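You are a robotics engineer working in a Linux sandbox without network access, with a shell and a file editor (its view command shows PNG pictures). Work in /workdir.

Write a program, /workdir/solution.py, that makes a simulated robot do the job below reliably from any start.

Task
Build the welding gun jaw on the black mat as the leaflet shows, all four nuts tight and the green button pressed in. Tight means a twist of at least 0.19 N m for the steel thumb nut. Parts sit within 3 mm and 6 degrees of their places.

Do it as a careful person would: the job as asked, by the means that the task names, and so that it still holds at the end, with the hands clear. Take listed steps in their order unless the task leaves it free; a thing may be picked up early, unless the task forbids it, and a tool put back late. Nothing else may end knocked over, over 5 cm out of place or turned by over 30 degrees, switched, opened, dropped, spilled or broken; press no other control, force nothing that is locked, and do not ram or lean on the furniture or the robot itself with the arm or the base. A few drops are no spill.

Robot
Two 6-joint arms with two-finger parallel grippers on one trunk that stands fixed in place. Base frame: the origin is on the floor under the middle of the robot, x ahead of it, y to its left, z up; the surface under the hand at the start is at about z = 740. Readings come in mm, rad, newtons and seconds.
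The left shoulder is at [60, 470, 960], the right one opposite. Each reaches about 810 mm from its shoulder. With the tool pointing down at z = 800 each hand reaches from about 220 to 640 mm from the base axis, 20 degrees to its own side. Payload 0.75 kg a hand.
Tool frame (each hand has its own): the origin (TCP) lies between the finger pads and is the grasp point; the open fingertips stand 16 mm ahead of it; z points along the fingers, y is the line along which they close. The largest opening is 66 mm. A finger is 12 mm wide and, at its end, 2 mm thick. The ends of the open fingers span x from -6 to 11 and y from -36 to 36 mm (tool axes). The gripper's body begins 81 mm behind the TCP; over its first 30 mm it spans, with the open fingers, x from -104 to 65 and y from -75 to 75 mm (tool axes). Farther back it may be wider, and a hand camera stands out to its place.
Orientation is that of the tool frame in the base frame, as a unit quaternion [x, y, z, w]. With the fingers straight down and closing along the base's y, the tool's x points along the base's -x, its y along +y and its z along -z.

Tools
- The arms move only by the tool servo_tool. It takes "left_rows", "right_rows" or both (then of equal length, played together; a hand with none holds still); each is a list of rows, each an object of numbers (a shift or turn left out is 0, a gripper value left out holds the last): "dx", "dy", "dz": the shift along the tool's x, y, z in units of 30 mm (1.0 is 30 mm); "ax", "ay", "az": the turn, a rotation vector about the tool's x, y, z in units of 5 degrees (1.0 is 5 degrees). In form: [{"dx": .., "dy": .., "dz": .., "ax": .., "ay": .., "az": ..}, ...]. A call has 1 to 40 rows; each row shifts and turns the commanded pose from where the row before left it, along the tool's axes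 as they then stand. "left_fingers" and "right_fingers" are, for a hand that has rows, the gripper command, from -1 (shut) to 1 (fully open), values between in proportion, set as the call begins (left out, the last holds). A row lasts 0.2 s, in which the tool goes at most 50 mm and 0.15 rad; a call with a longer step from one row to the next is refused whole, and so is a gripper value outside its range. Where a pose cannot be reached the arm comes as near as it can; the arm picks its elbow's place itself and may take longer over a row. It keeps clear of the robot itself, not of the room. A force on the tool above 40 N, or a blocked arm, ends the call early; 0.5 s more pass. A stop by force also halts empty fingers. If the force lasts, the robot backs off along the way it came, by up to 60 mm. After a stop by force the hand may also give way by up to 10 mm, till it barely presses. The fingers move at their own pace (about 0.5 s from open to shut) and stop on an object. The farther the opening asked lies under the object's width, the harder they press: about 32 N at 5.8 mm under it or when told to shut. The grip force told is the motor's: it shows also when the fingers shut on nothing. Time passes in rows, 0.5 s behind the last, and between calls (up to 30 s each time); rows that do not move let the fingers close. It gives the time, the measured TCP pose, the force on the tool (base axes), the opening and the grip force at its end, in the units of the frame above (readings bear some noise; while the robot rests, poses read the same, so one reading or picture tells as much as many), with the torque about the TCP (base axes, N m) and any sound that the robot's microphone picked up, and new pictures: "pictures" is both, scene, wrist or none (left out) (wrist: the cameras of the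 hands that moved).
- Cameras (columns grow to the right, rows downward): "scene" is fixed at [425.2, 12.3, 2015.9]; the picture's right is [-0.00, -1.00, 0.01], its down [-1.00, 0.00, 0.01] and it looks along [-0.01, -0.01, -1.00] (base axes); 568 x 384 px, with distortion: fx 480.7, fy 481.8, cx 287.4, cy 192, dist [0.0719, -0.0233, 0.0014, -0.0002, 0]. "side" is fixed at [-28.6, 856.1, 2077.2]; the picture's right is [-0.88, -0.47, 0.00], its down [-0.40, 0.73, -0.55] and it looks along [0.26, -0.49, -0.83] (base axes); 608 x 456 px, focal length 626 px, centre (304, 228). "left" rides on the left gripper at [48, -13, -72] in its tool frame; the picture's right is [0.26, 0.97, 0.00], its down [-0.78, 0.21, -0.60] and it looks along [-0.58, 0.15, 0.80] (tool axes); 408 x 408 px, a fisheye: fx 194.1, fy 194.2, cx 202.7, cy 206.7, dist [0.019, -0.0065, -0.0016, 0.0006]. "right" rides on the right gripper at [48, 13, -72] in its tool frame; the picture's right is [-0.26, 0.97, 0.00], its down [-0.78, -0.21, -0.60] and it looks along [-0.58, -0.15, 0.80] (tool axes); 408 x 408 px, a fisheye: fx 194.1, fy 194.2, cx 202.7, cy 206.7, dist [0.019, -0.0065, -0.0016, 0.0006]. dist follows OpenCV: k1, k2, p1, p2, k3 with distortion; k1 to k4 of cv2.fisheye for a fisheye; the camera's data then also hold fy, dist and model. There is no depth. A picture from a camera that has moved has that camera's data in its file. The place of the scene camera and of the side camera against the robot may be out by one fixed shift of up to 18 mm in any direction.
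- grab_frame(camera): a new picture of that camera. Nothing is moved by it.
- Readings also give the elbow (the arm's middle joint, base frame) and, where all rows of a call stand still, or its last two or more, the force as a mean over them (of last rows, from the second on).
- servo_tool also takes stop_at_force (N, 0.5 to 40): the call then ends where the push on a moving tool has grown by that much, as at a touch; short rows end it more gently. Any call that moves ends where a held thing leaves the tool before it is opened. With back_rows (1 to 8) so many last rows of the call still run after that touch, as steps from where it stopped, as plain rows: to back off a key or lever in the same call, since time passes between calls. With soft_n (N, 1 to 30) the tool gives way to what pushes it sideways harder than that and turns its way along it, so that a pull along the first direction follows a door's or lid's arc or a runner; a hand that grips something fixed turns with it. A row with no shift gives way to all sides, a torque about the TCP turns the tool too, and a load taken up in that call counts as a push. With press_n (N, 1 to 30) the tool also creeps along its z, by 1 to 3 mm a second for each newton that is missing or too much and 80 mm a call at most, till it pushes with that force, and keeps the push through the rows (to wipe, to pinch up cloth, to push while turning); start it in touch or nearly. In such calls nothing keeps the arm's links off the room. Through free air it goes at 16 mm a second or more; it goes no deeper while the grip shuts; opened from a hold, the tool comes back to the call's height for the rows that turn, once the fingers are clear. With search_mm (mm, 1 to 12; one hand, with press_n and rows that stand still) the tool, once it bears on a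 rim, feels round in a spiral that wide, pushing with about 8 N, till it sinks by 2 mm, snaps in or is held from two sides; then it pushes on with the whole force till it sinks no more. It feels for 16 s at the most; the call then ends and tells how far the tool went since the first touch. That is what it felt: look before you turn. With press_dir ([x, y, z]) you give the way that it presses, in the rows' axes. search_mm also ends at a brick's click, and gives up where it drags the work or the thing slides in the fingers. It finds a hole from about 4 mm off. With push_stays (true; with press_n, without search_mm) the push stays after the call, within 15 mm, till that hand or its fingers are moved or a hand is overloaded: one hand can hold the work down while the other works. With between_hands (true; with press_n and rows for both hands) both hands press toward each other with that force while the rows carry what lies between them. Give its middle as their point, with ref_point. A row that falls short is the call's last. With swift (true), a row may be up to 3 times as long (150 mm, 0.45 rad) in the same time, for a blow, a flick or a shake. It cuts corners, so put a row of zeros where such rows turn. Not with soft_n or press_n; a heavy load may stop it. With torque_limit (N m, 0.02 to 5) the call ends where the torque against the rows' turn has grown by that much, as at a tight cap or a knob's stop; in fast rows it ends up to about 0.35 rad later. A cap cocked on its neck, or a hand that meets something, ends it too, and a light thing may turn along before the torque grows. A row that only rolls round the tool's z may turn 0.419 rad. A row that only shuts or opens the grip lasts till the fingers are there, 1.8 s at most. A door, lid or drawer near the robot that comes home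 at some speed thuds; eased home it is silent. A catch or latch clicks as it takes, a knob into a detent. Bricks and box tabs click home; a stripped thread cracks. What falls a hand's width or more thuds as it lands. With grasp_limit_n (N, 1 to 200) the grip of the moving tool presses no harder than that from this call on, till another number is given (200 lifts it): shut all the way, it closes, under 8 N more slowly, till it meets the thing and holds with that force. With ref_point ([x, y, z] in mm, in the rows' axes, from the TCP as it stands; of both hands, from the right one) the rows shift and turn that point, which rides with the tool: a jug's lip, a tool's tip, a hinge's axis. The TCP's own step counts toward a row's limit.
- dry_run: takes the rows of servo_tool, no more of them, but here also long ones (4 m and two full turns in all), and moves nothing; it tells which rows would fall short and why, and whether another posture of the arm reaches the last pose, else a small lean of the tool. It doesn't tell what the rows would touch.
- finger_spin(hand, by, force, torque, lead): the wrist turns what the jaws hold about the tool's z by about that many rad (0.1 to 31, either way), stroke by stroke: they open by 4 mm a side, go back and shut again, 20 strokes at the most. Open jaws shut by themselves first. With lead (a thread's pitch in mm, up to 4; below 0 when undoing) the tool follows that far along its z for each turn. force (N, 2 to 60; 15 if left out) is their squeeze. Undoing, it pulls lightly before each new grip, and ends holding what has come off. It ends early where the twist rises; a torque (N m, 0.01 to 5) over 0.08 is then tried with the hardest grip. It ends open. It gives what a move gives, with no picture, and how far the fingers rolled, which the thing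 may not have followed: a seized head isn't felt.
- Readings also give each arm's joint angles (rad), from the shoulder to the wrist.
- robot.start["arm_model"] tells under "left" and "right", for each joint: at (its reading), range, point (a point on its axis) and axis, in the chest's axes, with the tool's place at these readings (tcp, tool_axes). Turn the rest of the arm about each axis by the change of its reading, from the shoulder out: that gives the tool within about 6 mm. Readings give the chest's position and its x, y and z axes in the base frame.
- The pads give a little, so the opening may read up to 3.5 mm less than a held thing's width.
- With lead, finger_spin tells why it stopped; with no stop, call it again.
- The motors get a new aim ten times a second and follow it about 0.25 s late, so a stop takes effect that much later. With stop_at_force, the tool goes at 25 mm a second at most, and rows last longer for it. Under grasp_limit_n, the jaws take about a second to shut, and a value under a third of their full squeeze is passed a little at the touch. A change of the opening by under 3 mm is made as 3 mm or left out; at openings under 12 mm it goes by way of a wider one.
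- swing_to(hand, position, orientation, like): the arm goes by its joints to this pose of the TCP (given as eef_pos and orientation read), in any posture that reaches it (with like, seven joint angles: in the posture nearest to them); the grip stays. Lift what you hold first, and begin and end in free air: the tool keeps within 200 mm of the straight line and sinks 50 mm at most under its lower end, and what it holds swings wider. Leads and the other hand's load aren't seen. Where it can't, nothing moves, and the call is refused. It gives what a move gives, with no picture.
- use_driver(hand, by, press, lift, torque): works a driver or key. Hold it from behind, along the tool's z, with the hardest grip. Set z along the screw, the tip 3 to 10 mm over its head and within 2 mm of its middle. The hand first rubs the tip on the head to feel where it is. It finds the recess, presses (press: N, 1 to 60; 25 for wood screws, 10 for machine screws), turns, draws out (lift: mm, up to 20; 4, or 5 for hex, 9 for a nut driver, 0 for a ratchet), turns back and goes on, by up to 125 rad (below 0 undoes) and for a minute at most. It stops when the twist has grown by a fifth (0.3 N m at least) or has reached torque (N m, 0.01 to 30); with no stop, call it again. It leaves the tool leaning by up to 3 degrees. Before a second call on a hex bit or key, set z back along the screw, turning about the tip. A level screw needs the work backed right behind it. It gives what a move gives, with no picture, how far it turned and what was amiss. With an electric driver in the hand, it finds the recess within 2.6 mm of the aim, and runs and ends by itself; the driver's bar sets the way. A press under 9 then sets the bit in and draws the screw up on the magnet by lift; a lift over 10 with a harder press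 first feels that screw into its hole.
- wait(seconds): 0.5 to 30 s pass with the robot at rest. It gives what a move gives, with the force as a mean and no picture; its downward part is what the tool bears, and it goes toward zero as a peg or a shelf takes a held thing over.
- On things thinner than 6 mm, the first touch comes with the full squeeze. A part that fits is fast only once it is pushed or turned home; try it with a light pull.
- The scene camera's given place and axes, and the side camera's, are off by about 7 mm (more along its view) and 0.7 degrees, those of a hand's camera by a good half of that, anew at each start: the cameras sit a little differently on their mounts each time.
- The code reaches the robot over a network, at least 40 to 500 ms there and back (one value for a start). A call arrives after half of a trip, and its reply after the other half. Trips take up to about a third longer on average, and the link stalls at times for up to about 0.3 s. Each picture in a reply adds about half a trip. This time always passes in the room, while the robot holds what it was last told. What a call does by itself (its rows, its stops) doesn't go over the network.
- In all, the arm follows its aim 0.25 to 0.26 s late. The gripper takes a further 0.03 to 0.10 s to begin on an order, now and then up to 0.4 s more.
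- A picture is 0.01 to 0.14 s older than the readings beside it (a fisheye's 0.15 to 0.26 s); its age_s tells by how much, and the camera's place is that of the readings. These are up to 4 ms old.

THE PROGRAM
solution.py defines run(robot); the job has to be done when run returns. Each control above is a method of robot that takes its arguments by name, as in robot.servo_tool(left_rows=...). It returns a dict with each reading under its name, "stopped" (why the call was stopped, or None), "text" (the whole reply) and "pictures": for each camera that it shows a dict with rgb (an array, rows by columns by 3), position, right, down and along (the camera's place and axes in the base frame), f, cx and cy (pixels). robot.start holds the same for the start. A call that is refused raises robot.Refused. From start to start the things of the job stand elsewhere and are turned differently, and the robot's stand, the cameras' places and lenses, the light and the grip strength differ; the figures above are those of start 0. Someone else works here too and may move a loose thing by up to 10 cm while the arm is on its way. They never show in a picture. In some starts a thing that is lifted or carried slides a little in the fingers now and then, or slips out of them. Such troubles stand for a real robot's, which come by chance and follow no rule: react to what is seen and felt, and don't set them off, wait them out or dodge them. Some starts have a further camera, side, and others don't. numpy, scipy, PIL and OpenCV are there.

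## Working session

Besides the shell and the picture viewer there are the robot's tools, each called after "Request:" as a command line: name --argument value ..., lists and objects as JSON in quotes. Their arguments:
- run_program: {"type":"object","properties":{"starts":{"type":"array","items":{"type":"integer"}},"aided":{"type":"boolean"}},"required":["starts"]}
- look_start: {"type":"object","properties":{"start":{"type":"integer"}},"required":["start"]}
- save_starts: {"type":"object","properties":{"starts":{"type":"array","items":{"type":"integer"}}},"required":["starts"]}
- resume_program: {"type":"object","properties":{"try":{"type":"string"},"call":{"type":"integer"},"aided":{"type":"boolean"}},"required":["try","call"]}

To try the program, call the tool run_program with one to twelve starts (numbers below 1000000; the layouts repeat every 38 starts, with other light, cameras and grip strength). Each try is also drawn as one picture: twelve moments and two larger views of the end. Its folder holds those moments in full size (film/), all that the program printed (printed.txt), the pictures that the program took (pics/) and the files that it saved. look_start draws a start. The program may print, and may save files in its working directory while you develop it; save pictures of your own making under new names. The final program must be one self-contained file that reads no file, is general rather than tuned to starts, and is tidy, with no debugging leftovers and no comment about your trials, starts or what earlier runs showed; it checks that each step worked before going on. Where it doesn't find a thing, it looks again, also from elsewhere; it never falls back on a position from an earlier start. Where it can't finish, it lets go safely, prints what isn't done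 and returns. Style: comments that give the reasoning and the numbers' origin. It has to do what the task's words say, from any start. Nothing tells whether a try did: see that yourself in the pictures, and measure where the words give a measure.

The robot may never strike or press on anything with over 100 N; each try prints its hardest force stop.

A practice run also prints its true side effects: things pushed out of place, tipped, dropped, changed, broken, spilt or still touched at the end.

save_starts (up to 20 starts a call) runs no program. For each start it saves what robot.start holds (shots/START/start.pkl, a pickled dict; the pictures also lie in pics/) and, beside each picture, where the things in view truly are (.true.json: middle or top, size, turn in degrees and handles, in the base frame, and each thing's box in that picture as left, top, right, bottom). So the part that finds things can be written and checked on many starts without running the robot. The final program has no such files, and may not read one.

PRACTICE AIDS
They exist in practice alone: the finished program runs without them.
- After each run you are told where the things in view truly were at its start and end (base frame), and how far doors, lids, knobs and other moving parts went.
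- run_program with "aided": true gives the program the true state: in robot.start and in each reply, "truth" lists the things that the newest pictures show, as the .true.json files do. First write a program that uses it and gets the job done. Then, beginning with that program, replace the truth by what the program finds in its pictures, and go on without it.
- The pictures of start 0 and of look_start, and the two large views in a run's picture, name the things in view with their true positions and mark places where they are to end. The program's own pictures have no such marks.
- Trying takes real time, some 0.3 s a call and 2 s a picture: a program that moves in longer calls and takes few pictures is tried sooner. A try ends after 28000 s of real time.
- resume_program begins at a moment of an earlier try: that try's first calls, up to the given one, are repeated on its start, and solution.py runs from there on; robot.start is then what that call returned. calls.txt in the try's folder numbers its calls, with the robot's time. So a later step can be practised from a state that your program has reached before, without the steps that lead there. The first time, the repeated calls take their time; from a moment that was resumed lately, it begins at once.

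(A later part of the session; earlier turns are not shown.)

```bash
cd /workdir; sed -n 281,560p src/g_finder*
```

```text
    def facing(self, thing, views, most=6):
        """The views that show most of a thing."""
        seen = [(sum(1 / norm(lines["points"] - view.eye) ** 2), view) for v in views for view, _, lines in self.sightings(v, [thing])]
        return [view for _, view in sorted(seen, key=lambda pair: -pair[0])[:most]]

    def find_base(self, views):
        """The first things to be found, in pictures whose poses are still several degrees off."""
        rough, tried = RESTING + spread((10, 10, 0.5), (0, 0, 3)), []
        for _, T in Relief(views).search(BASE, np.eye(3), 2, self.random, [], "black")[:4]:
            plate = self.put(BASE, T, rough)
            shares = [(self.fit([view], [plate]).share(), view) for view in self.facing(plate, views, 4)]
            self.forget(plate)
            if shares:
                tried.append((np.mean([share for share, _ in shares]), T, max(shares, key=lambda pair: pair[0])[1]))
        share, T, view = max(tried, key=lambda entry: entry[0], default=(0, None, None))
        if share > 0.55:
            plate = self.put(BASE, T, rough)
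            plate.prior = RESTING + spread((3.5, 3.5, 0.5), (0, 0, 2))
            self.steady(view)
            self.settle(self.facing(plate, [other for other in views if other.arm is view.arm], 4))
        return share > 0.55

    def overlap(self, kind, T, leave_out=()):
        """The share of a thing that would lie inside known things."""
        skin = kind.shape.skin[::1 + len(kind.shape.skin) // 300]
        points = apply(T, skin[:, :3] - 1.5 * skin[:, 3:])
        inside = np.zeros(len(points), bool)
        for thing in self.things:
            if thing not in leave_out and norm(thing.middle - apply(T, kind.shape.middle)) < thing.shape.radius + kind.shape.radius:
                inside |= thing.shape.sunk(apply(inverse(thing.T), points), 1)
        return inside.mean()

    def find_leaflet(self, relief):
        """The leaflet stands about a hand's width behind the mat, where the wood ends along a line of its width."""
        seen = relief.layer("seen", 0)
        wood = 2 * relief.layer("wood", 0) - seen / (seen + 0.1)  # 1 on wood, -1 off it, 0 where no picture shows
        probes = np.add.outer(np.arange(-245, 246, 10), 1j * np.array([-12, -4, 4, 12])).ravel()
        signs = np.where((abs(probes.real) < 210) & (probes.imag > 0), -1, 1)
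        behind = apply(self.one(BASE).T, (105, 225, 0))[:2]
        best = np.r_[behind, heading(self.one(BASE).T)][None]
        for width in (1, 0.2, 0.05):
            poses = best[np.arange(9000) % len(best)] + self.random.uniform(-width, width, (9000, 3)) * (70, 190, 0.4)
            cells = ((poses[:, :2] - relief.CORNER) @ (1, 1j) + np.exp(1j * poses[:, 2]) * probes[:, None]).T / Sheet.CELL
            scores = cv2.remap(wood, cells.imag.astype(np.float32), cells.real.astype(np.float32), cv2.INTER_LINEAR) @ signs
            best = poses[np.argsort(0.03 * norm(poses[:, :2] - behind) - scores)[:10]]
        self.put(LEAFLET, flat_pose(*best[0, :2], TABLE, best[0, 2]), RESTING).sure = False

    def find_large(self, kind, relief, views):
        """Looks for one more thing of a large kind."""
        guesses = [(merit, T) for R in kind.rests for level in ((0, 12) if kind is STRIP else (0,))
                   for merit, T in relief.search(kind, R, level, self.random, self.things, "wood" if kind is MAT else None)]
        if kind is RACK:  # its strips hide most of it, but tell where it may be
            guesses += [(0.5, flat_pose(*apply(strip.T, (0, y, 0))[:2], TABLE, heading(strip.T)))
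                        for strip in self.all(STRIP) for y in (-29, 29) if strip.middle[2] > TABLE + 12]
        vacant = lambda T: kind is MAT or self.overlap(kind, T) < 0.12 and all(
            norm((twin.middle - apply(T, kind.shape.middle))[:2]) > 20 for twin in self.all(kind))
        guesses = sorted((guess for guess in guesses if vacant(guess[1])), key=lambda guess: -guess[0])
        level = RESTING + spread((3.5, 3.5, 0), (0, 0, 2))
        tried = []
        for merit, T in guesses[:6]:
            if merit > max(0.05, 0.7 * guesses[0][0]):
                # First as lying level; only if that fits badly as leaning on something.
                for handicap, covariance in ((0, level), (0.06, self.LOOSE), (0.08, 9 * self.LOOSE))[:3 if kind in MOVABLE else 1]:
                    thing = self.put(kind, T, about_middle(kind, T, covariance))
                    match = self.fit(self.facing(thing, views, 4), [thing])
                    self.forget(thing)
                    found = nudged(T, match.steps.reshape(-1, 6).mean(0)) if match and handicap else T
                    if match and vacant(found):
                        tried.append((match.share() + 0.6 * merit - handicap, match.share(), found, self.LOOSE if handicap else level))
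                    if not match or match.share() > 0.75:
                        break
        _, share, T, covariance = max(tried, key=lambda entry: entry[0], default=(0, 0, None, None))
        if share < (0.3 if kind is RACK else 0.5):  # the rack is only kept clear of
            return None
        thing = self.put(kind, T, about_middle(kind, T, covariance))
        match = self.fit(self.facing(thing, views, 6), [thing])
        match.keep()
        thing.sure = kind is not RACK
        return thing

    def find_furniture(self):
        """Finds the large things in the first round of pictures, each find steadying the pictures for the next."""
        if not self.find_base(self.views):
            return False
        for kinds in ((MAT,), (TRAY, STRAIGHT, HOOKED), (TOP, STRIP, STRIP, CYLINDER), (TRAY, STRAIGHT, HOOKED, TOP, STRIP, CYLINDER, RACK)):
            if RACK in kinds:
                self.start_over()
            else:
                self.settle([view for view in self.views if TOP in kinds or view.arm.side == "left"])
            steadied = {view.arm for view in self.views if view.used}
            views = [view for view in self.views if view.arm in steadied]
            relief = Relief(views)
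            for kind in kinds:
                if self.lacking([kind]):
                    self.find_large(kind, relief, views)
        if self.lacking([MAT]):  # it lies under the plate, also where it doesn't show well
            self.put(MAT, self.one(BASE).T @ pose((124.5, 49.5, -2.2)), RESTING).sure = False
        self.find_leaflet(relief)
        self.bench = relief.bench()
        return True

    def supports(self, place, radius=9):
        """The heights above the bench of what a small thing at this place could stand on, or in."""
        around = np.vstack([place * (1, 1, 0), place * (1, 1, 0) + radius * circle(Z, 6)])
        heights = np.arange(62, -1, -0.5)
        column = (around[:, None] + (TABLE + heights[:, None]) * Z).reshape(-1, 3)
        solid = np.zeros(len(column), bool)
        levels = set()
        for thing in self.things:
            if thing.kind not in (LEAFLET, *SMALL) and norm((thing.middle - place)[:2]) < thing.shape.radius + radius:
                solid |= thing.shape.depth(apply(inverse(thing.T), column)) < 0
                for x, y, z0, z1, _ in thing.shape.bores:
                    if norm((apply(thing.T, (x, y, z1)) - place)[:2]) < radius:
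                        levels |= {thing.T[2, 3] - TABLE + z for z in (z0, z0 + 5)}
        solid[len(heights) - 1::len(heights)] = True
        levels |= set(heights[solid.reshape(len(around), -1).argmax(1)])
        levels = sorted(levels)
        return [level for k, level in enumerate(levels) if k == 0 or level - levels[k - 1] > 1.4]

    def oddities(self, relief, things):
        """Places (x, y, z) where all pictures show something that is not known, the clearest first."""
        for sheet in relief.sheets:
            sheet.mark_odd(things, self.bench)
        levels, layers = (8, 16, 26, 36), []
        for level in levels:
            seen = relief.gather([sheet.weight * (1 - sheet.blind) for sheet in relief.sheets], level)
            odd = relief.gather([sheet.weight * (1 - sheet.blind) * cv2.GaussianBlur(sheet.odd, (0, 0), 2) for sheet in relief.sheets], level)
            layers.append(odd / (seen + 0.35))
        best, level = np.max(layers, 0), np.argmax(layers, 0)
        inner = cv2.fillConvexPoly(np.zeros(relief.SIZE, np.uint8), relief.cells(self.bench), 1)
        best *= cv2.erode(inner, np.ones((5, 5)))
        cells = np.argwhere((best >= cv2.dilate(best, np.ones((13, 13)))) & (best > 0.22))
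        cells = cells[np.argsort(-best[tuple(cells.T)])[:40]]
        return [(best[tuple(cell)], np.r_[relief.places(cell), TABLE + levels[level[tuple(cell)]]]) for cell in cells]

    def guesses(self, glances, place, kinds, leaning):
        """(merit, kind, T) for each way in which a thing of these kinds could be at a place, best first.

        Those of the kinds in leaning may also lean on an edge or in a hole.
        """
        levels, found = self.supports(place), []
        for kind in kinds:
            steps = np.arange(-6, 7) * 1.5 if kind is not WHITE_WASHER else np.arange(-14, 15) * 2.0
            grid = np.array(list(itertools.product(steps, steps, np.array(levels) - levels[0])))
            if sum(np.maximum(glance.paint(kind.shape.paint[0])[36:-36, 36:-36], 0).sum() for glance in glances) < 6 * len(glances):
                continue
            leans = (32, 60, 120, 148)[:4 - 2 * kind.two_faced] if kind in leaning and len(levels) > 1 else ()
            for R in kind.rests + [rot(Y * lean * DEG) for lean in leans]:
                yaws = [0] if abs(R[2, 2]) > 0.99 else np.arange(0, 180 if kind.two_faced else 360, 30) * DEG
                best = []
                for yaw in yaws:
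                    T = kind.resting(rot(Z * yaw) @ R, *place[:2], TABLE + levels[0])
                    merits = sum(glance.merits(kind, T, grid) for glance in glances)
                    best.append((merits.max(), kind, shifted(T, grid[merits.argmax()])))
                found.append(max(best, key=lambda guess: guess[0]))
        return sorted(found, key=lambda guess: -guess[0])

    def identify(self, sheets, place, kinds, leaning=(NUT,)):
        """What is at a place: (merit per picture, share of its lines seen, kind, T) for the likeliest answers."""
        others = [(t.shape, t.T) for t in self.things if t.kind is not MAT]
        top = max((TABLE + level + 4 for level in self.supports(place) if level < 30), default=0)
        around = np.r_[place[:2], max(place[2], top)] + 8 * np.vstack([circle(Z, 4), Z])
        sheets = [(sheet.view.sees(around, others).mean() ** 2 / norm(place - sheet.eye), sheet) for sheet in sheets]
        sheets = [sheet for worth, sheet in sorted(sheets, key=lambda pair: -pair[0])[:4] if worth > 1 / 450]
        if not sheets:
            return []
        glances, answers = [Glance(sheet, place) for sheet in sheets], []
        guesses = self.guesses(glances, place, kinds, leaning)
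        for merit, kind, T in guesses[:5]:
            if merit > 0.5 * max(guesses[0][0], 0):
                upright = abs(T[2, 2]) > 0.99
                thing = self.put(kind, T, about_middle(kind, T, spread((1.2, 1.2, 1.5), (2, 2, 0) if upright else 9)))
                match = self.fit([sheet.view for sheet in sheets], [thing], least=3)
                self.forget(thing)
                if match:
                    T = nudged(T, match.steps.reshape(-1, 6).mean(0))
                    merit = sum(glance.merits(kind, T, np.zeros((1, 3)), others)[0] for glance in glances)
                    answers.append((merit / len(glances), match.share(), kind, T))
        return sorted(answers, key=lambda answer: -answer[0])

    def confirm(self, thing):
        """Decides afresh, from the present close pictures, whether a small part is at its place and how it lies.

        If another kind of part is there instead, that one is added.
        """
        others = [other for other in self.things if other is not thing]
        sheets = [Sheet(view) for view in self.views]
        for sheet in sheets:
            sheet.mark_odd(others, self.bench)
        self.things.remove(thing)
        answers = self.identify(sheets, thing.middle, SMALL, SMALL)
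        # From this near, a true part shows about 0.8 of its lines, and a chance likeness under 0.5.
        # A hole in bare metal looks like a pin's head, and one part too many has to be very plain.
        least = lambda kind: 40 if not self.lacking([kind]) else 25 if kind in (PIN, NUT) else 12
        expected = lambda merit, kind: kind is thing.kind and not thing.doubtful and merit > 25
        answers = [(merit, kind, T) for merit, share, kind, T in answers if merit > least(kind) and self.has_room(kind, T)
                   and share > (0.4 if expected(merit, kind) else 0.5 if merit > 45 else 0.6)]
        self.things.append(thing)
        if not answers:
            return False
        _, kind, T = next((answer for answer in answers if answer[1] is thing.kind and answer[0] > 0.75 * answers[0][0]), answers[0])
        found = thing if kind is thing.kind else self.put(kind, T, RESTING)
        # The bench's height is known better than a picture tells that of a part on it.
        above = apply(T, kind.shape.cloud)[:, 2].min() - TABLE
        on_bench = abs(above) < 2.5 and self.supports(apply(T, kind.shape.middle)) == [0]
        T = shifted(T, -above * on_bench * Z)
        found.reset(T, about_middle(kind, T, spread((1, 1, 0.3 if on_bench else 1), (1, 1, 0) if abs(T[2, 2]) > 0.99 else 4)))
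        if found is not thing:
            self.things.remove(thing)
        if match := self.fit(self.views, [found], least=3):
            match.keep()
        if found is not thing:
            self.things.append(thing)
        found.doubtful = False
        return found is thing

    def turn_about(self, thing):
        """Settles on which side and which way round a thing with a square body lies; only its ends tell."""
        def share(T):
            thing.local = T
            match = self.fit(self.views, [thing], least=3)
            return match.share() if match else 0

        centre = pose(thing.kind.centre)
        thing.local = max([thing.local @ centre @ pose(R=R @ rot(Z * turn)) @ inverse(centre) for R in thing.kind.rests for turn in (0, np.pi)], key=share)

    def has_room(self, kind, T):
        """Whether a small part could be at T among the known things."""
        middle = apply(T, kind.shape.middle)
        return self.overlap(kind, T) < 0.3 and all(norm(thing.middle - middle) > 11 for thing in self.all(*SMALL) if not thing.built)

    def lacking(self, kinds):
        return [kind for kind in kinds for _ in range(kind.count - len(self.all(kind)))]

    def find_small(self, relief):
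        """Adds the small parts that are lacking and show in a relief."""
        odd = self.oddities(relief, self.things)
        lacking = set(self.lacking(SMALL))
        tries = [(place, lacking) for _, place in odd]
        # Washers hardly stand out of the tray, but its stands are made for them.
        tries += [(apply(tray.T, (x, y, 29)), lacking & {WHITE_WASHER, BROWN_WASHER}) for tray in self.all(TRAY) for x, y, _ in TRAY_STANDS]
        answers = [(*answer, k) for k, (place, kinds) in enumerate(tries) for answer in self.identify(relief.sheets, place, kinds)]
        explained = set()
        for merit, share, kind, T, k in sorted(answers, key=lambda answer: -answer[0]):
            doubtful = merit < 25 or share < 0.65
            ruled_out = doubtful and any(norm(place - apply(T, kind.shape.middle)) < 14 for place in self.vacant)
            if merit > 4 and share > 0.3 and self.lacking([kind]) and k not in explained and not ruled_out and self.has_room(kind, T):
                thing = self.put(kind, T, about_middle(kind, T, spread(1, (1.5, 1.5, 0) if abs(T[2, 2]) > 0.99 else 5)))
                thing.sure, thing.doubtful = False, doubtful
                explained.add(k)
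        self.unknown = self.unexplained([place for _, place in odd] + self.unknown)

    def unexplained(self, places):
        """Those of places that no small part, close look or earlier one of them accounts for."""
        accounted = [(thing.middle, thing.shape.radius + 4) for thing in self.all(*SMALL) if not thing.doubtful] + [(place, 14) for place in self.vacant]
        left = []
        for place in places:
            if all(norm((place - other)[:2]) > radius for other, radius in accounted):
                left.append(place)
                accounted.append((place, 14))
        return left


def about_middle(kind, T, covariance):
    """The covariance of a pose whose turns are about the thing's middle, not its origin."""
    M = carry(-T[:3, :3] @ kind.shape.middle)
    return M @ covariance @ M.T
```

```bash
cd /workdir; cat dv.py x4.py; cat tr.sh lg.sh ed.py ck.py
```

```text
# dev harness: logs, overlays, checkpoints for resume
import pickle,time,os,re,sys,traceback,glob,copyreg
np.set_printoptions(precision=2,suppress=True,linewidth=170)
KINDS={k.name:k for k in list(globals().values()) if isinstance(k,Kind)}
class Dev:
    calls=0;n=0;B=None;log=None;t=0;t0=time.time();limit=3600
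def say(*a):
    if Dev.log is None: Dev.log=open('log.txt','w')
    print(f'[{Dev.calls} {Dev.t:.0f}s]',*a,file=Dev.log,flush=True)
def extra(r): return ' | '.join(l for l in r['text'].split('\n') if not re.match(r'(left|right|chest|time)[_ :]',l))
def d6(v): return np.r_[v[:3],v[3:]/DEG]
class Abort(Exception): pass
class Counted:
    def __init__(s,r): s.r=r;s.start=r.start;s.Refused=r.Refused
    def __getattr__(s,n):
        def f(**k):
            if Dev.t>Dev.limit or Dev.t>1500+110*sum(x.done for x in Dev.B.seats) if Dev.B else 0: raise Abort('time')
            if n!='dry_run': Dev.calls+=1
            r=getattr(s.r,n)(**k);Dev.t=r.get('time',Dev.t)
            if extra(r) and not re.match('stops so far: [0-9]+$',extra(r)) or r.get('stopped'): say('   REPLY',n,r.get('stopped'),extra(r)[:400])
            return r
        return f
class PK(pickle.Pickler):
    def persistent_id(s,o):
        if isinstance(o,Kind) and o.name in KINDS: return('k',o.name)
        if isinstance(o,Shape):
            for k in KINDS.values():
                if k.shape is o: return('s',k.name)
        if isinstance(o,Counted): return('r',0)
        if isinstance(o,type) and globals().get(o.__name__) is o and o.__module__==Kind.__module__: return('c',o.__name__)
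        if o is Tool.Errors: return('e',0)
class UP(pickle.Unpickler):
    def persistent_load(s,p):
        return {'k':lambda:KINDS[p[1]],'s':lambda:KINDS[p[1]].shape,'r':lambda:s.robot,'c':lambda:globals()[p[1]],'e':lambda:Tool.Errors}[p[0]]()
def checkpoint(B,tag=''):
    for a in B.arms: a.reply={k:v for k,v in a.reply.items() if k!='pictures'}
    B.scene.answers=None
    PK(open(f'ck_{Dev.calls}_{Dev.t:.1f}.pkl','wb')).dump((B,Dev.calls,[[round(x,3) for x in B.last['%s_joint angles'%h]] for h in('left','right')] if hasattr(B,'last') else None));tag and say('CHECKPOINT',tag)
def restore(robot):
    t=robot.start['time']
    if t<1: return None
    fs=sorted(glob.glob(f'/workdir/runs/*/ck_*_{t:.1f}.pkl'),key=os.path.getmtime)
    if not fs:
        fs=sorted(glob.glob(f'/workdir/runs/*/ck_*.pkl'),key=lambda f:abs(float(f[:-4].split('_')[-1])-t))[:6]
    best=None
    for f in fs:
        u=UP(open(f,'rb'));u.robot=robot;B,c,_=u.load();e=sum(abs(a.angles(robot.start)-a.q).sum() for a in B.arms)
        if best is None or e<=best[0]: best=(e,B,c,f)
    e,B,Dev.calls,f=best;say('restored',f,e)
    upgrade(B)
    for a in B.arms: a.read(robot.start)
    return B
def overlay(S,v,tag=''):
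    im=cv2.resize(v.rgb,None,fx=2,fy=2,interpolation=cv2.INTER_CUBIC)
    for _,t,L in S.sightings(v,S.things,least=1):
        for p in v.pixels(L['points'])[::2]: cv2.circle(im,tuple(np.round(((p+.5)*2-.5)*4).astype(int)),3,(0,255,0) if t is v.arm.held else (255,0,255),-1,cv2.LINE_AA,2)
    cv2.imwrite(f'o{Dev.n:03d}.jpg',im[...,::-1],[cv2.IMWRITE_JPEG_QUALITY,80]);Dev.n+=1
def spy(cls,name,after=None,before=None):
    f=getattr(cls,name)
    def g(self,*a,**k):
        if before: before(self,*a,**k)
        t=time.process_time();r=f(self,*a,**k)
        if after: after(self,r,time.process_time()-t,*a,**k)
        return r
    setattr(cls,name,g)
def _look(s,v,dt,arm,unsure=None):
    m=v.steadied;say(f'   o{Dev.n} {arm.side[0]}',m and f'{m.share():.2f} s{m.surprise():.1f} n{len(m.sightings)}',f'F{arm.force} w{arm.width:.1f} z{arm.T[2,3]:.0f}',f'cpu{dt:.1f}');overlay(s.scene,v)
spy(Hands,'look',_look)
spy(Finder,'identify',lambda s,r,dt,*a,**k:setattr(s,'answers',r))
spy(Hands,'track',lambda s,r,dt,t,*a,**k:(r<.7) and say(f'   track {t.kind.name} {r:.2f}'))
def _plan(s,r,dt,goals,between=(),grips=None,arms=None,grace=0):
    if not r: return say(f'  plan NONE cpu{dt:.1f}')
    f=lambda e:f"tilt {np.arccos(-e['tool'][2,2])/DEG:.0f} q6 {r['arm'].tool.solve(e['tool'])[5]/DEG:.0f} open {e['opening']:.0f} rise {e['rise']:.1f} {[b.kind.name for b in e['blockers']] or ''}" if e else ''
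    say(f"  plan {r['arm'].side} g{grace} cost {r['cost']:.2f} {f(r['start'])} -> {'GOAL' if r['stop'] in goals else 'spot'} {r['stop'].T[:3,3].round()} {f(r['end'])} cpu{dt:.1f}")
spy(Planner,'plan',_plan)
spy(Finder,'confirm',lambda s,r,dt,t:say('  confirm',t.kind.name,r,t.middle.round(),[(k.name.split()[1],round(float(m)),round(float(sh),2),round(np.arccos(T[2,2])/DEG)) for m,sh,k,T in s.answers],f'cpu{dt:.1f}'))
spy(Hands,'take_hold',lambda s,r,dt,a,t:say(f'  hold w{a.width:.1f} mid',apply(t.local,t.shape.middle)))
def _follow(s,r,dt,path,*a,**k):
    if len(path) and s.aim is not None: Dev.moves.append(dict(side=s.side,path=np.array(path),q=s.q,cmd=s.tool.solve(s.aim),lean=s.lean.copy(),f=s.force,free=k.get('free',True),held=s.held and s.held.kind.name,call=Dev.calls,learned=s.learned+s.droop))
Dev.moves=[]
spy(Arm,'follow',_follow)
spy(Hands,'search',lambda s,r,dt,*a:say('  found',[t.middle.round() for t in s.scene.all(a[0])]),lambda s,k,near=None:say('  SEARCH',k.name,near))
def _take(s,v,dt,arm,pic):
    if Dev.survey is not None: Dev.survey.append((arm.side,dict({k:x for k,x in arm.reply.items() if k!='truth'},pictures={arm.side:pic})))
Dev.survey=None
spy(Scene,'take',_take)
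def _surveyed(B,r,dt):
    pickle.dump(dict(start={k:v for k,v in B.arms[0].robot.start.items()},log=Dev.survey),open('survey.pkl','wb'));Dev.survey=None
spy(Builder,'survey',_surveyed,lambda B:setattr(Dev,'survey',[]))
def _cf(s,t):
    Dev.cf+=1
    if Dev.cf<12: s.answers=None;PK(open(f'cf_{Dev.calls}.pkl','wb')).dump((s,t))
Dev.cf=0
spy(Finder,'confirm',None,_cf)
def start(robot):
    robot=Counted(robot);Dev.B=B=restore(robot) or Builder(robot);return B
def run(robot):
    try: main(robot)
    except Exception: say(traceback.format_exc());print(traceback.format_exc()[-200:]);Dev.B and checkpoint(Dev.B,'fail')
    pickle.dump(Dev.moves,open('moves.pkl','wb'))
def truths(B,arm=None,names=None):
    out=[]
    for a in [B.busy or B.arms[0]]:
        for t in a.reply.get('truth') or []:
            if isinstance(t,dict) and norm((np.array(t['centre'])-B.base.middle)[:2])<170 and t not in out: out.append(t)
    for t in out:
        if names is None or names in t['name']: say('    TRUE',t['name'],apply(inverse(B.base.T),t['centre']).round(1),'yaw',t['yaw'],'tilt',t['tilt'],'foot/top',np.array(t['foot_top_z'])-742.3)

def upgrade(B):
    B.__dict__.setdefault('misses',{});[(a.__dict__.setdefault('tried',[]),a.__dict__.setdefault('source',None)) for a in B.arms]
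    for a in B.arms: a.tool.__dict__.setdefault('payload',0.);a.__dict__.setdefault('held_width',a.width);a.__dict__.setdefault('calibrated',True)
    B.scene.__dict__.setdefault('vacant',[]);B.scene.__dict__.setdefault('ghosts',[]);[t.__dict__.setdefault('doubtful',False) for t in B.scene.things];B.__dict__.setdefault('lost',[]);B.__dict__.setdefault('found_at',flat_pose(125,50,2.6,np.pi));B.__dict__.setdefault('upset',False)
    for old,new in zip(B.seats,leaflet_steps()):
        keep=dict(thing=old.thing,done=getattr(old,'done',old.thing is not None),place=getattr(old,'place',old.T),twist=getattr(old,'twist',0));old.__dict__.clear();old.__dict__.update(new.__dict__);old.__dict__.update(keep)
    B.seats[7].on=B.seats[6];B.seats[8].on=B.seats[5]
def _check(s,r,dt,seat):
    t=seat.thing;say('  RESULT',apply(t.local,t.shape.middle)-apply(seat.place,t.shape.middle),'z',t.local[2,3].round(1),'tilt',(np.arccos(min(1,abs(t.local[2,2])))/DEG).round(1),'base',s.base.T[:2,3],round(heading(s.base.T)/DEG,1))
    truths(s,names=seat.kind.name.split()[-1] if seat.kind not in(STRAIGHT,HOOKED) else seat.kind.name.split()[0])
spy(Builder,'check',_check)
def _tr(self,*a): say('  TROUBLE',*a);Exception.__init__(self,*a)
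Trouble.__init__=_tr
def _work(s,seat):
    if Dev.seat is not seat or seat.thing and seat.home: checkpoint(s);say('SEAT',s.seats.index(seat),seat.kind.name,f'wall {time.time()-Dev.t0:.0f} cpu {time.process_time():.0f}')
    Dev.seat=seat
Dev.seat=None
spy(Builder,'work_at',None,_work)
spy(Builder,'slide',lambda s,r,dt,h,g,w:say('  slide',r,d6(gap(s.base.T,s.scene.one(MAT).T@g))),lambda s,h,g,w:(checkpoint(s),say('SLIDE',d6(gap(s.base.T,s.scene.one(MAT).T@g)))))
spy(Builder,'workplace',lambda s,r,dt,h:say('  workplace',d6(gap(s.base.T,r)),f'cpu{dt:.1f}'))
spy(Builder,'make_room',lambda s,r,dt:say('  make_room',r,f'cpu{dt:.1f}'))
spy(Builder,'survey',lambda B,r,dt:say([(t.kind.name.split()[-1],t.middle.round().astype(int).tolist()) for t in B.scene.things],'LACK',[k.name for k in B.scene.lacking(MOVABLE)]))
spy(Fitting,'look',lambda s,r,dt,*a:say(f'     gate {s.gate} h {s.height:.1f} miss',d6(s.miss)[[0,1,3,4,5]]))
spy(Fitting,'wobble',None,lambda s,h:say('     wobble'))
def allnuts(B,arm):
    out={}
    for t in arm.reply.get('truth') or []:
        if 'nut' in t['name'] and t['centre'][2]>780:
            p=apply(inverse(B.base.T),t['centre']);out[min(STUDS,key=lambda k:norm(p[:2]-STUDS[k]))]=(int(t['yaw']),int(t['foot_top_z'][0]))
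        if 'handle' in t['name']: out['top']=(int(t['yaw']),t['tilt'],t['foot_top_z'])
    return dict(sorted(out.items())) or ''
spy(Screwing,'longest_stroke',lambda s,r,dt:say('  stroke',r[0].side,'lean',round(np.arcsin(r[1][0,2])/DEG),'arc',round((r[2][0]-r[2][-1])/DEG),f'cpu{dt:.1f}'))
spy(Screwing,'take_up',lambda s,r,dt,t,w:say(f'   foot {s.foot-s.seat.home:.1f} miss',gap(s.tool(t,s.foot),s.arm.T)[:3].round(1),'base',s.base.T[:2,3].round(1),round(heading(s.base.T)/DEG,1)))
_tw=Screwing.twists
def _twists(s,turns,steps):
    out=[]
    try:
        for t in _tw(s,turns,steps): out.append(round(float(t),2));yield t
    finally: say(f'   made {(turns[0]-s.turn)/DEG:.0f} M{out} F{s.arm.force} w{s.arm.width}')
Screwing.twists=_twists
spy(Builder,'find_work',lambda s,r,dt:say('  WORK at',s.base.T[:2,3].round(1),round(heading(s.base.T)/DEG,1),f'cpu{dt:.1f}'))
spy(Hands,'bring',lambda s,r,dt,a,st:r or say('  BRING failed'))
spy(Screwing,'tighten',lambda s,r,dt:say(f'  TIGHT {r:.2f} foot {s.foot-s.seat.home:.1f}'))
spy(Screwing,'look',lambda s,r,dt:allnuts(s.builder,s.arm) and say('    TRUE',allnuts(s.builder,s.arm)))
def main(robot):
    B=start(robot);t=time.process_time()
    try: B.build()
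    except Trouble as e: B.upset=True;say('GAVE UP',e);print('gave up',e);checkpoint(B,'fail')
    B.lost=[];B.leave();say('DONE',B.undone(),'cpu',time.process_time()-t);print('end',round(Dev.t),B.undone()[:3],[round(s.twist,2) for s in B.seats[15:19]])
#!/bin/bash
# troubles per run
for d in runs/$1_start${2:-*}; do echo "== $d"; awk '/ SEAT /{s=$4; w=$0} /TROUBLE/{m=$0; sub(/.*TROUBLE /,"",m); sub(/stopped in row [0-9]+ \((left|right) hand\): /,"",m); sub(/; the commanded.*/,"",m); sub(/hand was stopped: /,"",m); printf "%s%s s%s %s | ", $1,"]",s,m} END{print ""}' $d/log.txt | cut -c1-${3:-900}; done
#!/bin/bash
# lg.sh run [tail] [all]
f=$( [ -d runs/$1 ] && echo runs/$1 || ls -d runs/$1*|head -1)/log.txt
if [ -z "$3" ]; then grep -v '^\[[0-9]* [0-9]*s\]    o' $f | grep -v '^    \|~~~' | cut -c1-190 | tail -${2:-60}; else cut -c1-190 $f | tail -$2; fi
def sub(p,a,b,n=1):
    p=p if '/' in p or p.endswith('.py') else __import__('glob').glob(f'/workdir/src/{p}_*.py')[0]
    s=open(p).read();assert s.count(a)>=1,(p,a);assert n==0 or s.count(a)==1,('many',p,a);open(p,'w').write(s.replace(a,b))
def between(p,a,b,new):
    p=p if '/' in p or p.endswith('.py') else __import__('glob').glob(f'/workdir/src/{p}_*.py')[0]
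    s=open(p).read();i=s.index(a);j=s.index(b,i) if b else len(s);open(p,'w').write(s[:i]+new+s[j:])
"""from ck import * ; B=load('013_start20',call) : offline access to a checkpoint with the present sources"""
import glob,os
os.environ.setdefault('OPENBLAS_NUM_THREADS','1')
exec(compile(''.join(open(f).read() for f in sorted(glob.glob('/workdir/src/*.py')))+open('/workdir/dv.py').read(),'all','exec'))
import sys as _s;Dev.log=_s.stdout
import vis
def load(run,call=None):
    fs=sorted(glob.glob(f'/workdir/runs/{run}/ck_{call or "*"}_*.pkl'),key=lambda f:int(f.split('ck_')[1].split('_')[0]))
    u=UP(open(fs[-1],'rb'));u.robot=None;B=u.load()[0];upgrade(B);return B
```

```bash
cd /workdir; cp -r src src_bak7; ./tr.sh 042 '*' 700
```

```text
== runs/042_start0
[907] s18 no hand can turn the nut | [913] s18 no hand can turn the nut | [919] s18 no hand can turn the nut | [919] s18 no hand can turn the nut | 
== runs/042_start12
[308] s12 the right the arm was blocked | [312] s12 the right the arm was blocked | [316] s12 the right the arm was blocked | [320] s12 the right the arm was blocked | [354] s12 the left the arm was blocked | 
== runs/042_start14
[282] s12 the right the arm was blocked | [285] s12 the right the arm was blocked | [288] s12 the right the arm was blocked | [291] s12 the right the arm was blocked | [294] s12 the right the arm was blocked | [297] s12 the right the arm was blocked | [300] s12 the right the arm was blocked | [303] s12 the right the arm was blocked | [303] s12 the right the arm was blocked | [306] s12 the right the arm was blocked | [309] s12 the right the arm was blocked | [312] s12 the right the arm was blocked | [312] s12 the right the arm was blocked | 
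== runs/042_start16
[43] s0 the left the held thing left the tool | [152] s5 the left the held thing left the tool | [187] s6 the left the held thing left the tool | [407] s15 the hand does not get at the thumb nut | [426] s15 no hand can turn the nut | [433] s15 no hand can turn the nut | [440] s15 no hand can turn the nut | [447] s15 no hand can turn the nut | [454] s15 no hand can turn the nut | [461] s15 no hand can turn the nut | [468] s15 no hand can turn the nut | [468] s15 the hand does not get at the thumb nut; no hand can turn the nut | 
== runs/042_start2
[100] s3 the left the held thing left the tool | [272] s3 the white washer was not found | [299] s3 the white washer does not sit right | [324] s3 the white washer does not sit right | [351] s3 the white washer does not sit right | [378] s3 the white washer does not sit right | [400] s3 the white washer does not sit right | [427] s3 the white washer does not sit right | [427] s3 the left the held thing left the tool | 
== runs/042_start20
[569] s17 the thumb nut does not sit right | [758] s17 the thumb nut was not found | 
== runs/042_start23
[189] s7 the hand does not get at the white washer | 
== runs/042_start29
[274] s6 the fingers shut to 0 mm on the black spacer | [292] s6 the fingers shut to 0 mm on the black spacer | [310] s6 the fingers shut to 13 mm on the black spacer | [327] s6 the fingers shut to 0 mm on the black spacer | [345] s6 the fingers shut to 32 mm on the black spacer | [363] s6 the fingers shut to 0 mm on the black spacer | [380] s6 the fingers shut to 0 mm on the black spacer | [397] s6 the fingers shut to 0 mm on the black spacer | [397] s6 the fingers shut to 0 mm on the black spacer; the fingers shut to 13 mm on the black spacer; the fingers shut to 32 mm on the black spacer | 
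== runs/042_start30

== runs/042_start31
[509] s10 the hand does not get at the black spacer | [708] s16 the thumb nut has moved | [887] s18 the right the held thing left the tool | [1166] s19 the right the held thing left the tool | [1166] s19 the right the held thing left the tool | 
== runs/042_start5
[203] s the white sleeve was not found | [421] s2 the white sleeve was not found | 
== runs/042_start7
[98] s3 the fingers shut to 16 mm on the white washer | [128] s4 the right the held thing left the tool | [343] s12 the right the arm was blocked | [346] s12 the right the arm was blocked | [349] s12 the right the arm was blocked | [352] s12 the right the arm was blocked | [355] s12 the right the arm was blocked | [358] s12 the right the arm was blocked | [361] s12 the right the arm was blocked | [364] s12 the right the arm was blocked | [364] s12 the right the arm was blocked | [367] s12 the right the arm was blocked | [370] s12 the right the arm was blocked | [373] s12 the right the arm was blocked | [373] s12 the right the arm was blocked | 
```

```bash
cd /workdir; sed -n '/SEAT 17/,$p' runs/042_start20/log.txt | grep -v '^\[[0-9]* [0-9]*s\]    o' | cut -c1-170 | head -60
```

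```text
[549 1734s] SEAT 17 thumb nut wall 3444 cpu 126
[551 1744s]   confirm thumb nut True [372. 299. 766.] [('nut', 48, 0.58, 1), ('nut', 24, 0.38, 179), ('nut', 21, 0.33, 60)] cpu0.5
[551 1744s]   plan left g0 cost 1.12 tilt 7 q6 2 open 40 rise 0.0  -> GOAL [407.  -3. 797.] tilt 8 q6 6 open 40 rise 0.0  cpu0.1
[552 1747s]    track thumb nut 0.69
[555 1753s]   hold w23.9 mid [ 3.23  0.01 11.69]
[556 1755s]   plan left g4 cost 1.09  -> GOAL [407.  -3. 797.] tilt 8 q6 6 open 41 rise 0.0  cpu0.0
[557 1762s]    track thumb nut 0.66
[558 1764s]    track thumb nut 0.65
[558 1764s]      gate 58.0 h 59.6 miss [ 0.75 -0.16 -0.37 -0.3   0.14]
[559 1766s]      gate 58.0 h 56.2 miss [-0.27  0.39 -8.53 16.91 -1.16]
[559 1766s]      wobble
[560 1771s]      gate 58.0 h 55.7 miss [  1.13   1.39 -12.16  22.97  -1.3 ]
[561 1773s]      gate 58.0 h 55.7 miss [  1.27   1.5  -12.36  23.62  -1.23]
[561 1773s]      wobble
[562 1777s]      gate 58.0 h 55.5 miss [  0.75   1.27 -12.82  23.77  -1.16]
[563 1779s]      gate 58.0 h 55.9 miss [  1.07   1.37 -12.83  23.94  -1.2 ]
[563 1779s]      wobble
[564 1784s]      gate 58.0 h 55.8 miss [  1.08   1.3  -12.88  23.77  -1.22]
[566 1789s] SEAT 17 thumb nut wall 3515 cpu 129
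[567 1790s]    track thumb nut 0.00
[569 1797s]    track thumb nut 0.00
[569 1797s]   TROUBLE the thumb nut does not sit right
[575 1811s]   WORK at [354.3 115.9] -88.8 cpu0.4
[577 1818s]   confirm thumb nut False [407.  -3. 804.] [] cpu2.4
[577 1818s]    track thumb nut 0.00
[577 1818s]   SEARCH thumb nut [406.69  -3.   755.  ]
[586 1863s]   confirm thumb nut False [ 271. -250.  749.] [] cpu0.8
[588 1872s]   confirm thumb nut False [ 446. -138.  766.] [] cpu0.3
[592 1888s]   confirm thumb nut False [472. 238. 756.] [('pin', -2, 0.3, 127), ('pin', -7, 0.2, 92)] cpu0.8
[596 1906s]   confirm thumb nut False [436. -72. 776.] [('washer', 15, 0.8, 63)] cpu0.3
[598 1913s]   confirm thumb nut False [346.   2. 748.] [] cpu0.2
[600 1920s]   confirm thumb nut False [404.  60. 776.] [] cpu0.2
[604 1938s]   confirm thumb nut False [414. 234. 766.] [] cpu0.8
[606 1948s]   confirm thumb nut False [438. -40. 776.] [] cpu0.3
[643 2110s]   confirm thumb nut False [ 170. -432.  751.] [] cpu0.2
[648 2126s]   confirm thumb nut False [462. 314. 756.] [] cpu0.9
[653 2153s]   confirm thumb nut False [ 176. -414.  766.] [] cpu0.2
[657 2170s]   confirm thumb nut False [372. 338. 756.] [] cpu1.1
[659 2178s]   confirm thumb nut False [372. 266. 756.] [('spacer', 15, 0.39, 1), ('pin', 7, 0.71, 37), ('pin', 3, 0.51, 148), ('pin', -1, 0.28, 179)] cpu1.1
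[661 2186s]   confirm thumb nut False [462. 388. 756.] [('pin', 4, 0.44, 147)] cpu0.9
[665 2202s]   confirm thumb nut False [ 402. -142.  766.] [] cpu0.8
[667 2210s]   confirm thumb nut False [ 376. -144.  776.] [] cpu0.8
[670 2229s]   confirm thumb nut False [ 186. -230.  776.] [] cpu0.3
[672 2239s]   confirm thumb nut False [ 306. -266.  748.] [('pin', -6, 0.15, 72), ('pin', -7, 0.14, 65)] cpu0.9
[676 2255s]   confirm thumb nut False [422. 350. 756.] [] cpu0.9
[678 2267s]   confirm thumb nut False [758. 218. 748.] [] cpu0.2
[680 2279s]   confirm thumb nut False [422. 400. 756.] [] cpu0.8
[682 2291s]   confirm thumb nut False [708. 216. 748.] [('nut', 6, 0.49, 62), ('pin', 5, 0.22, 74)] cpu0.2
[686 2307s]   confirm thumb nut False [ 292. -320.  748.] [('pin', 10, 0.5, 160)] cpu0.8
[692 2337s]   confirm thumb nut False [186. 292. 776.] [] cpu0.3
[694 2347s]   confirm thumb nut False [320. 342. 756.] [] cpu0.8
[696 2360s]   confirm thumb nut False [636. 210. 748.] [('nut', 6, 0.48, 59)] cpu0.2
[698 2371s]   confirm thumb nut False [320. 288. 756.] [] cpu0.8
[701 2391s]   confirm thumb nut False [ 186. -152.  776.] [] cpu0.3
[734 2551s]   confirm thumb nut False [190. 496. 751.] [] cpu0.2
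[740 2581s]   confirm thumb nut False [ 176. -362.  766.] [] cpu0.2
[743 2595s]   confirm thumb nut False [ 176. -396.  766.] [] cpu0.2
[746 2611s]   confirm thumb nut False [ 176. -204.  766.] [] cpu0.3
[748 2620s]   confirm thumb nut False [ 448. -106.  776.] [('washer', 11, 0.61, 54)] cpu0.3
[750 2628s]   confirm thumb nut False [406.  46. 776.] [] cpu0.2
```

```bash
cd /workdir; cat mo.py; sed -n '/SEAT 17/,$p' runs/042_start20/log.txt | grep '^\[[0-9]* [0-9]*s\]    o' | head -24 | cut -c1-120; ls runs/042_start20 | head -30
```

```text
import sys,cv2,vis,glob
# mo.py run "3 4 5" [x0 x1 y0 y1] [cols]
run=(glob.glob('runs/'+sys.argv[1])+glob.glob('runs/'+sys.argv[1]+'*'))[0];c=list(map(int,sys.argv[3].split())) if len(sys.argv)>3 else [200,620,100,520]
ims=[]
for k in sys.argv[2].split():
    im=cv2.imread(f'{run}/o{int(k):03d}.jpg')[c[2]:c[3],c[0]:c[1],::-1].copy();cv2.putText(im,k,(4,16),0,.6,(255,255,0),2);ims.append(im)
vis.save('a',vis.mont(ims,int(sys.argv[4]) if len(sys.argv)>4 else 4))
[550 1740s]    o261 l 0.80 s1.1 n6 F[ 1.21 -0.63  0.94] w65.9 z826 cpu0.1
[551 1744s]    o262 l 0.81 s0.8 n6 F[-2.29  1.93  1.03] w65.9 z827 cpu0.1
[552 1747s]    o263 l 0.79 s1.1 n7 F[-3.78  1.4   1.44] w39.9 z811 cpu0.1
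[553 1750s]    o264 l 0.77 s1.1 n8 F[ 1.08 -0.14  1.78] w39.9 z779 cpu0.1
[556 1755s]    o265 l 0.80 s0.9 n7 F[-0.78  0.18 -4.  ] w23.9 z812 cpu0.1
[557 1762s]    o266 l 0.89 s1.5 n5 F[-2.83  3.93  0.27] w23.9 z837 cpu0.1
[558 1764s]    o267 l 0.86 s2.0 n4 F[-1.09  2.12  2.13] w23.9 z821 cpu0.1
[559 1766s]    o268 l 0.87 s1.9 n4 F[ 0.95 -0.65  4.75] w23.7 z818 cpu0.1
[560 1771s]    o269 l 0.82 s2.5 n3 F[-6.37  8.35  1.39] w23.5 z817 cpu0.1
[561 1773s]    o270 l 0.87 s1.3 n3 F[-0.86  2.66  5.82] w23.5 z817 cpu0.0
[562 1777s]    o271 l 0.87 s1.2 n3 F[-7.03  9.58  3.51] w23.4 z817 cpu0.1
[563 1779s]    o272 l 0.87 s1.2 n3 F[-0.33  1.63  0.28] w23.4 z817 cpu0.1
[564 1784s]    o273 l 0.85 s1.0 n4 F[-5.29  8.16  2.71] w23.4 z817 cpu0.1
[567 1790s]    o274 l 0.87 s1.1 n3 F[ 0.04  0.25 -2.77] w40.5 z840 cpu0.1
[568 1793s]    o275 l 0.88 s1.3 n7 F[ 6.3  -8.02 -0.62] w65.9 z863 cpu0.1
[569 1797s]    o276 l 0.80 s1.3 n9 F[ 1.84 -2.64 -1.53] w65.9 z866 cpu0.1
[573 1803s]    o277 l 0.85 s1.4 n8 F[-0.21  1.   -2.96] w65.9 z909 cpu0.1
[574 1807s]    o278 l 0.85 s0.6 n2 F[ 4.84 -6.33 -0.72] w65.9 z875 cpu0.1
[575 1811s]    o279 l 0.94 s1.0 n2 F[-4.3   4.05  0.22] w65.9 z875 cpu0.0
[576 1814s]    o280 l 0.88 s0.9 n7 F[-5.57  7.14 -0.21] w65.9 z865 cpu0.1
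[577 1818s]    o281 l 0.81 s1.4 n9 F[-3.76  6.19  0.  ] w65.9 z864 cpu0.1
[578 1824s]    o282 l 0.83 s1.4 n9 F[ 3.74 -6.44 -0.63] w65.9 z879 cpu0.1
[579 1828s]    o283 l 0.86 s1.2 n6 F[ 0.82 -1.08 -1.12] w65.9 z879 cpu0.1
[580 1831s]    o284 l 0.93 s1.5 n8 F[-5.19  7.16 -1.21] w65.9 z880 cpu0.1
calls.txt
cf_155.pkl
cf_218.pkl
cf_232.pkl
cf_267.pkl
cf_281.pkl
cf_30.pkl
cf_32.pkl
cf_34.pkl
cf_48.pkl
cf_63.pkl
cf_77.pkl
ck_1003_3483.3.pkl
ck_106_389.7.pkl
ck_122_444.8.pkl
ck_151_541.0.pkl
ck_166_588.2.pkl
ck_183_652.5.pkl
ck_216_760.5.pkl
ck_230_807.0.pkl
ck_244_850.9.pkl
ck_245_852.3.pkl
ck_263_906.8.pkl
ck_279_954.8.pkl
ck_292_992.6.pkl
ck_303_1027.1.pkl
ck_32_152.4.pkl
ck_412_1328.4.pkl
ck_431_1411.2.pkl
ck_46_204.3.pkl
```

```bash
cd /workdir; python3 mo.py 042_start20 "267 268 269 273 274 275 276 280" "200 620 100 520" 4
```

```text
(no output)
```

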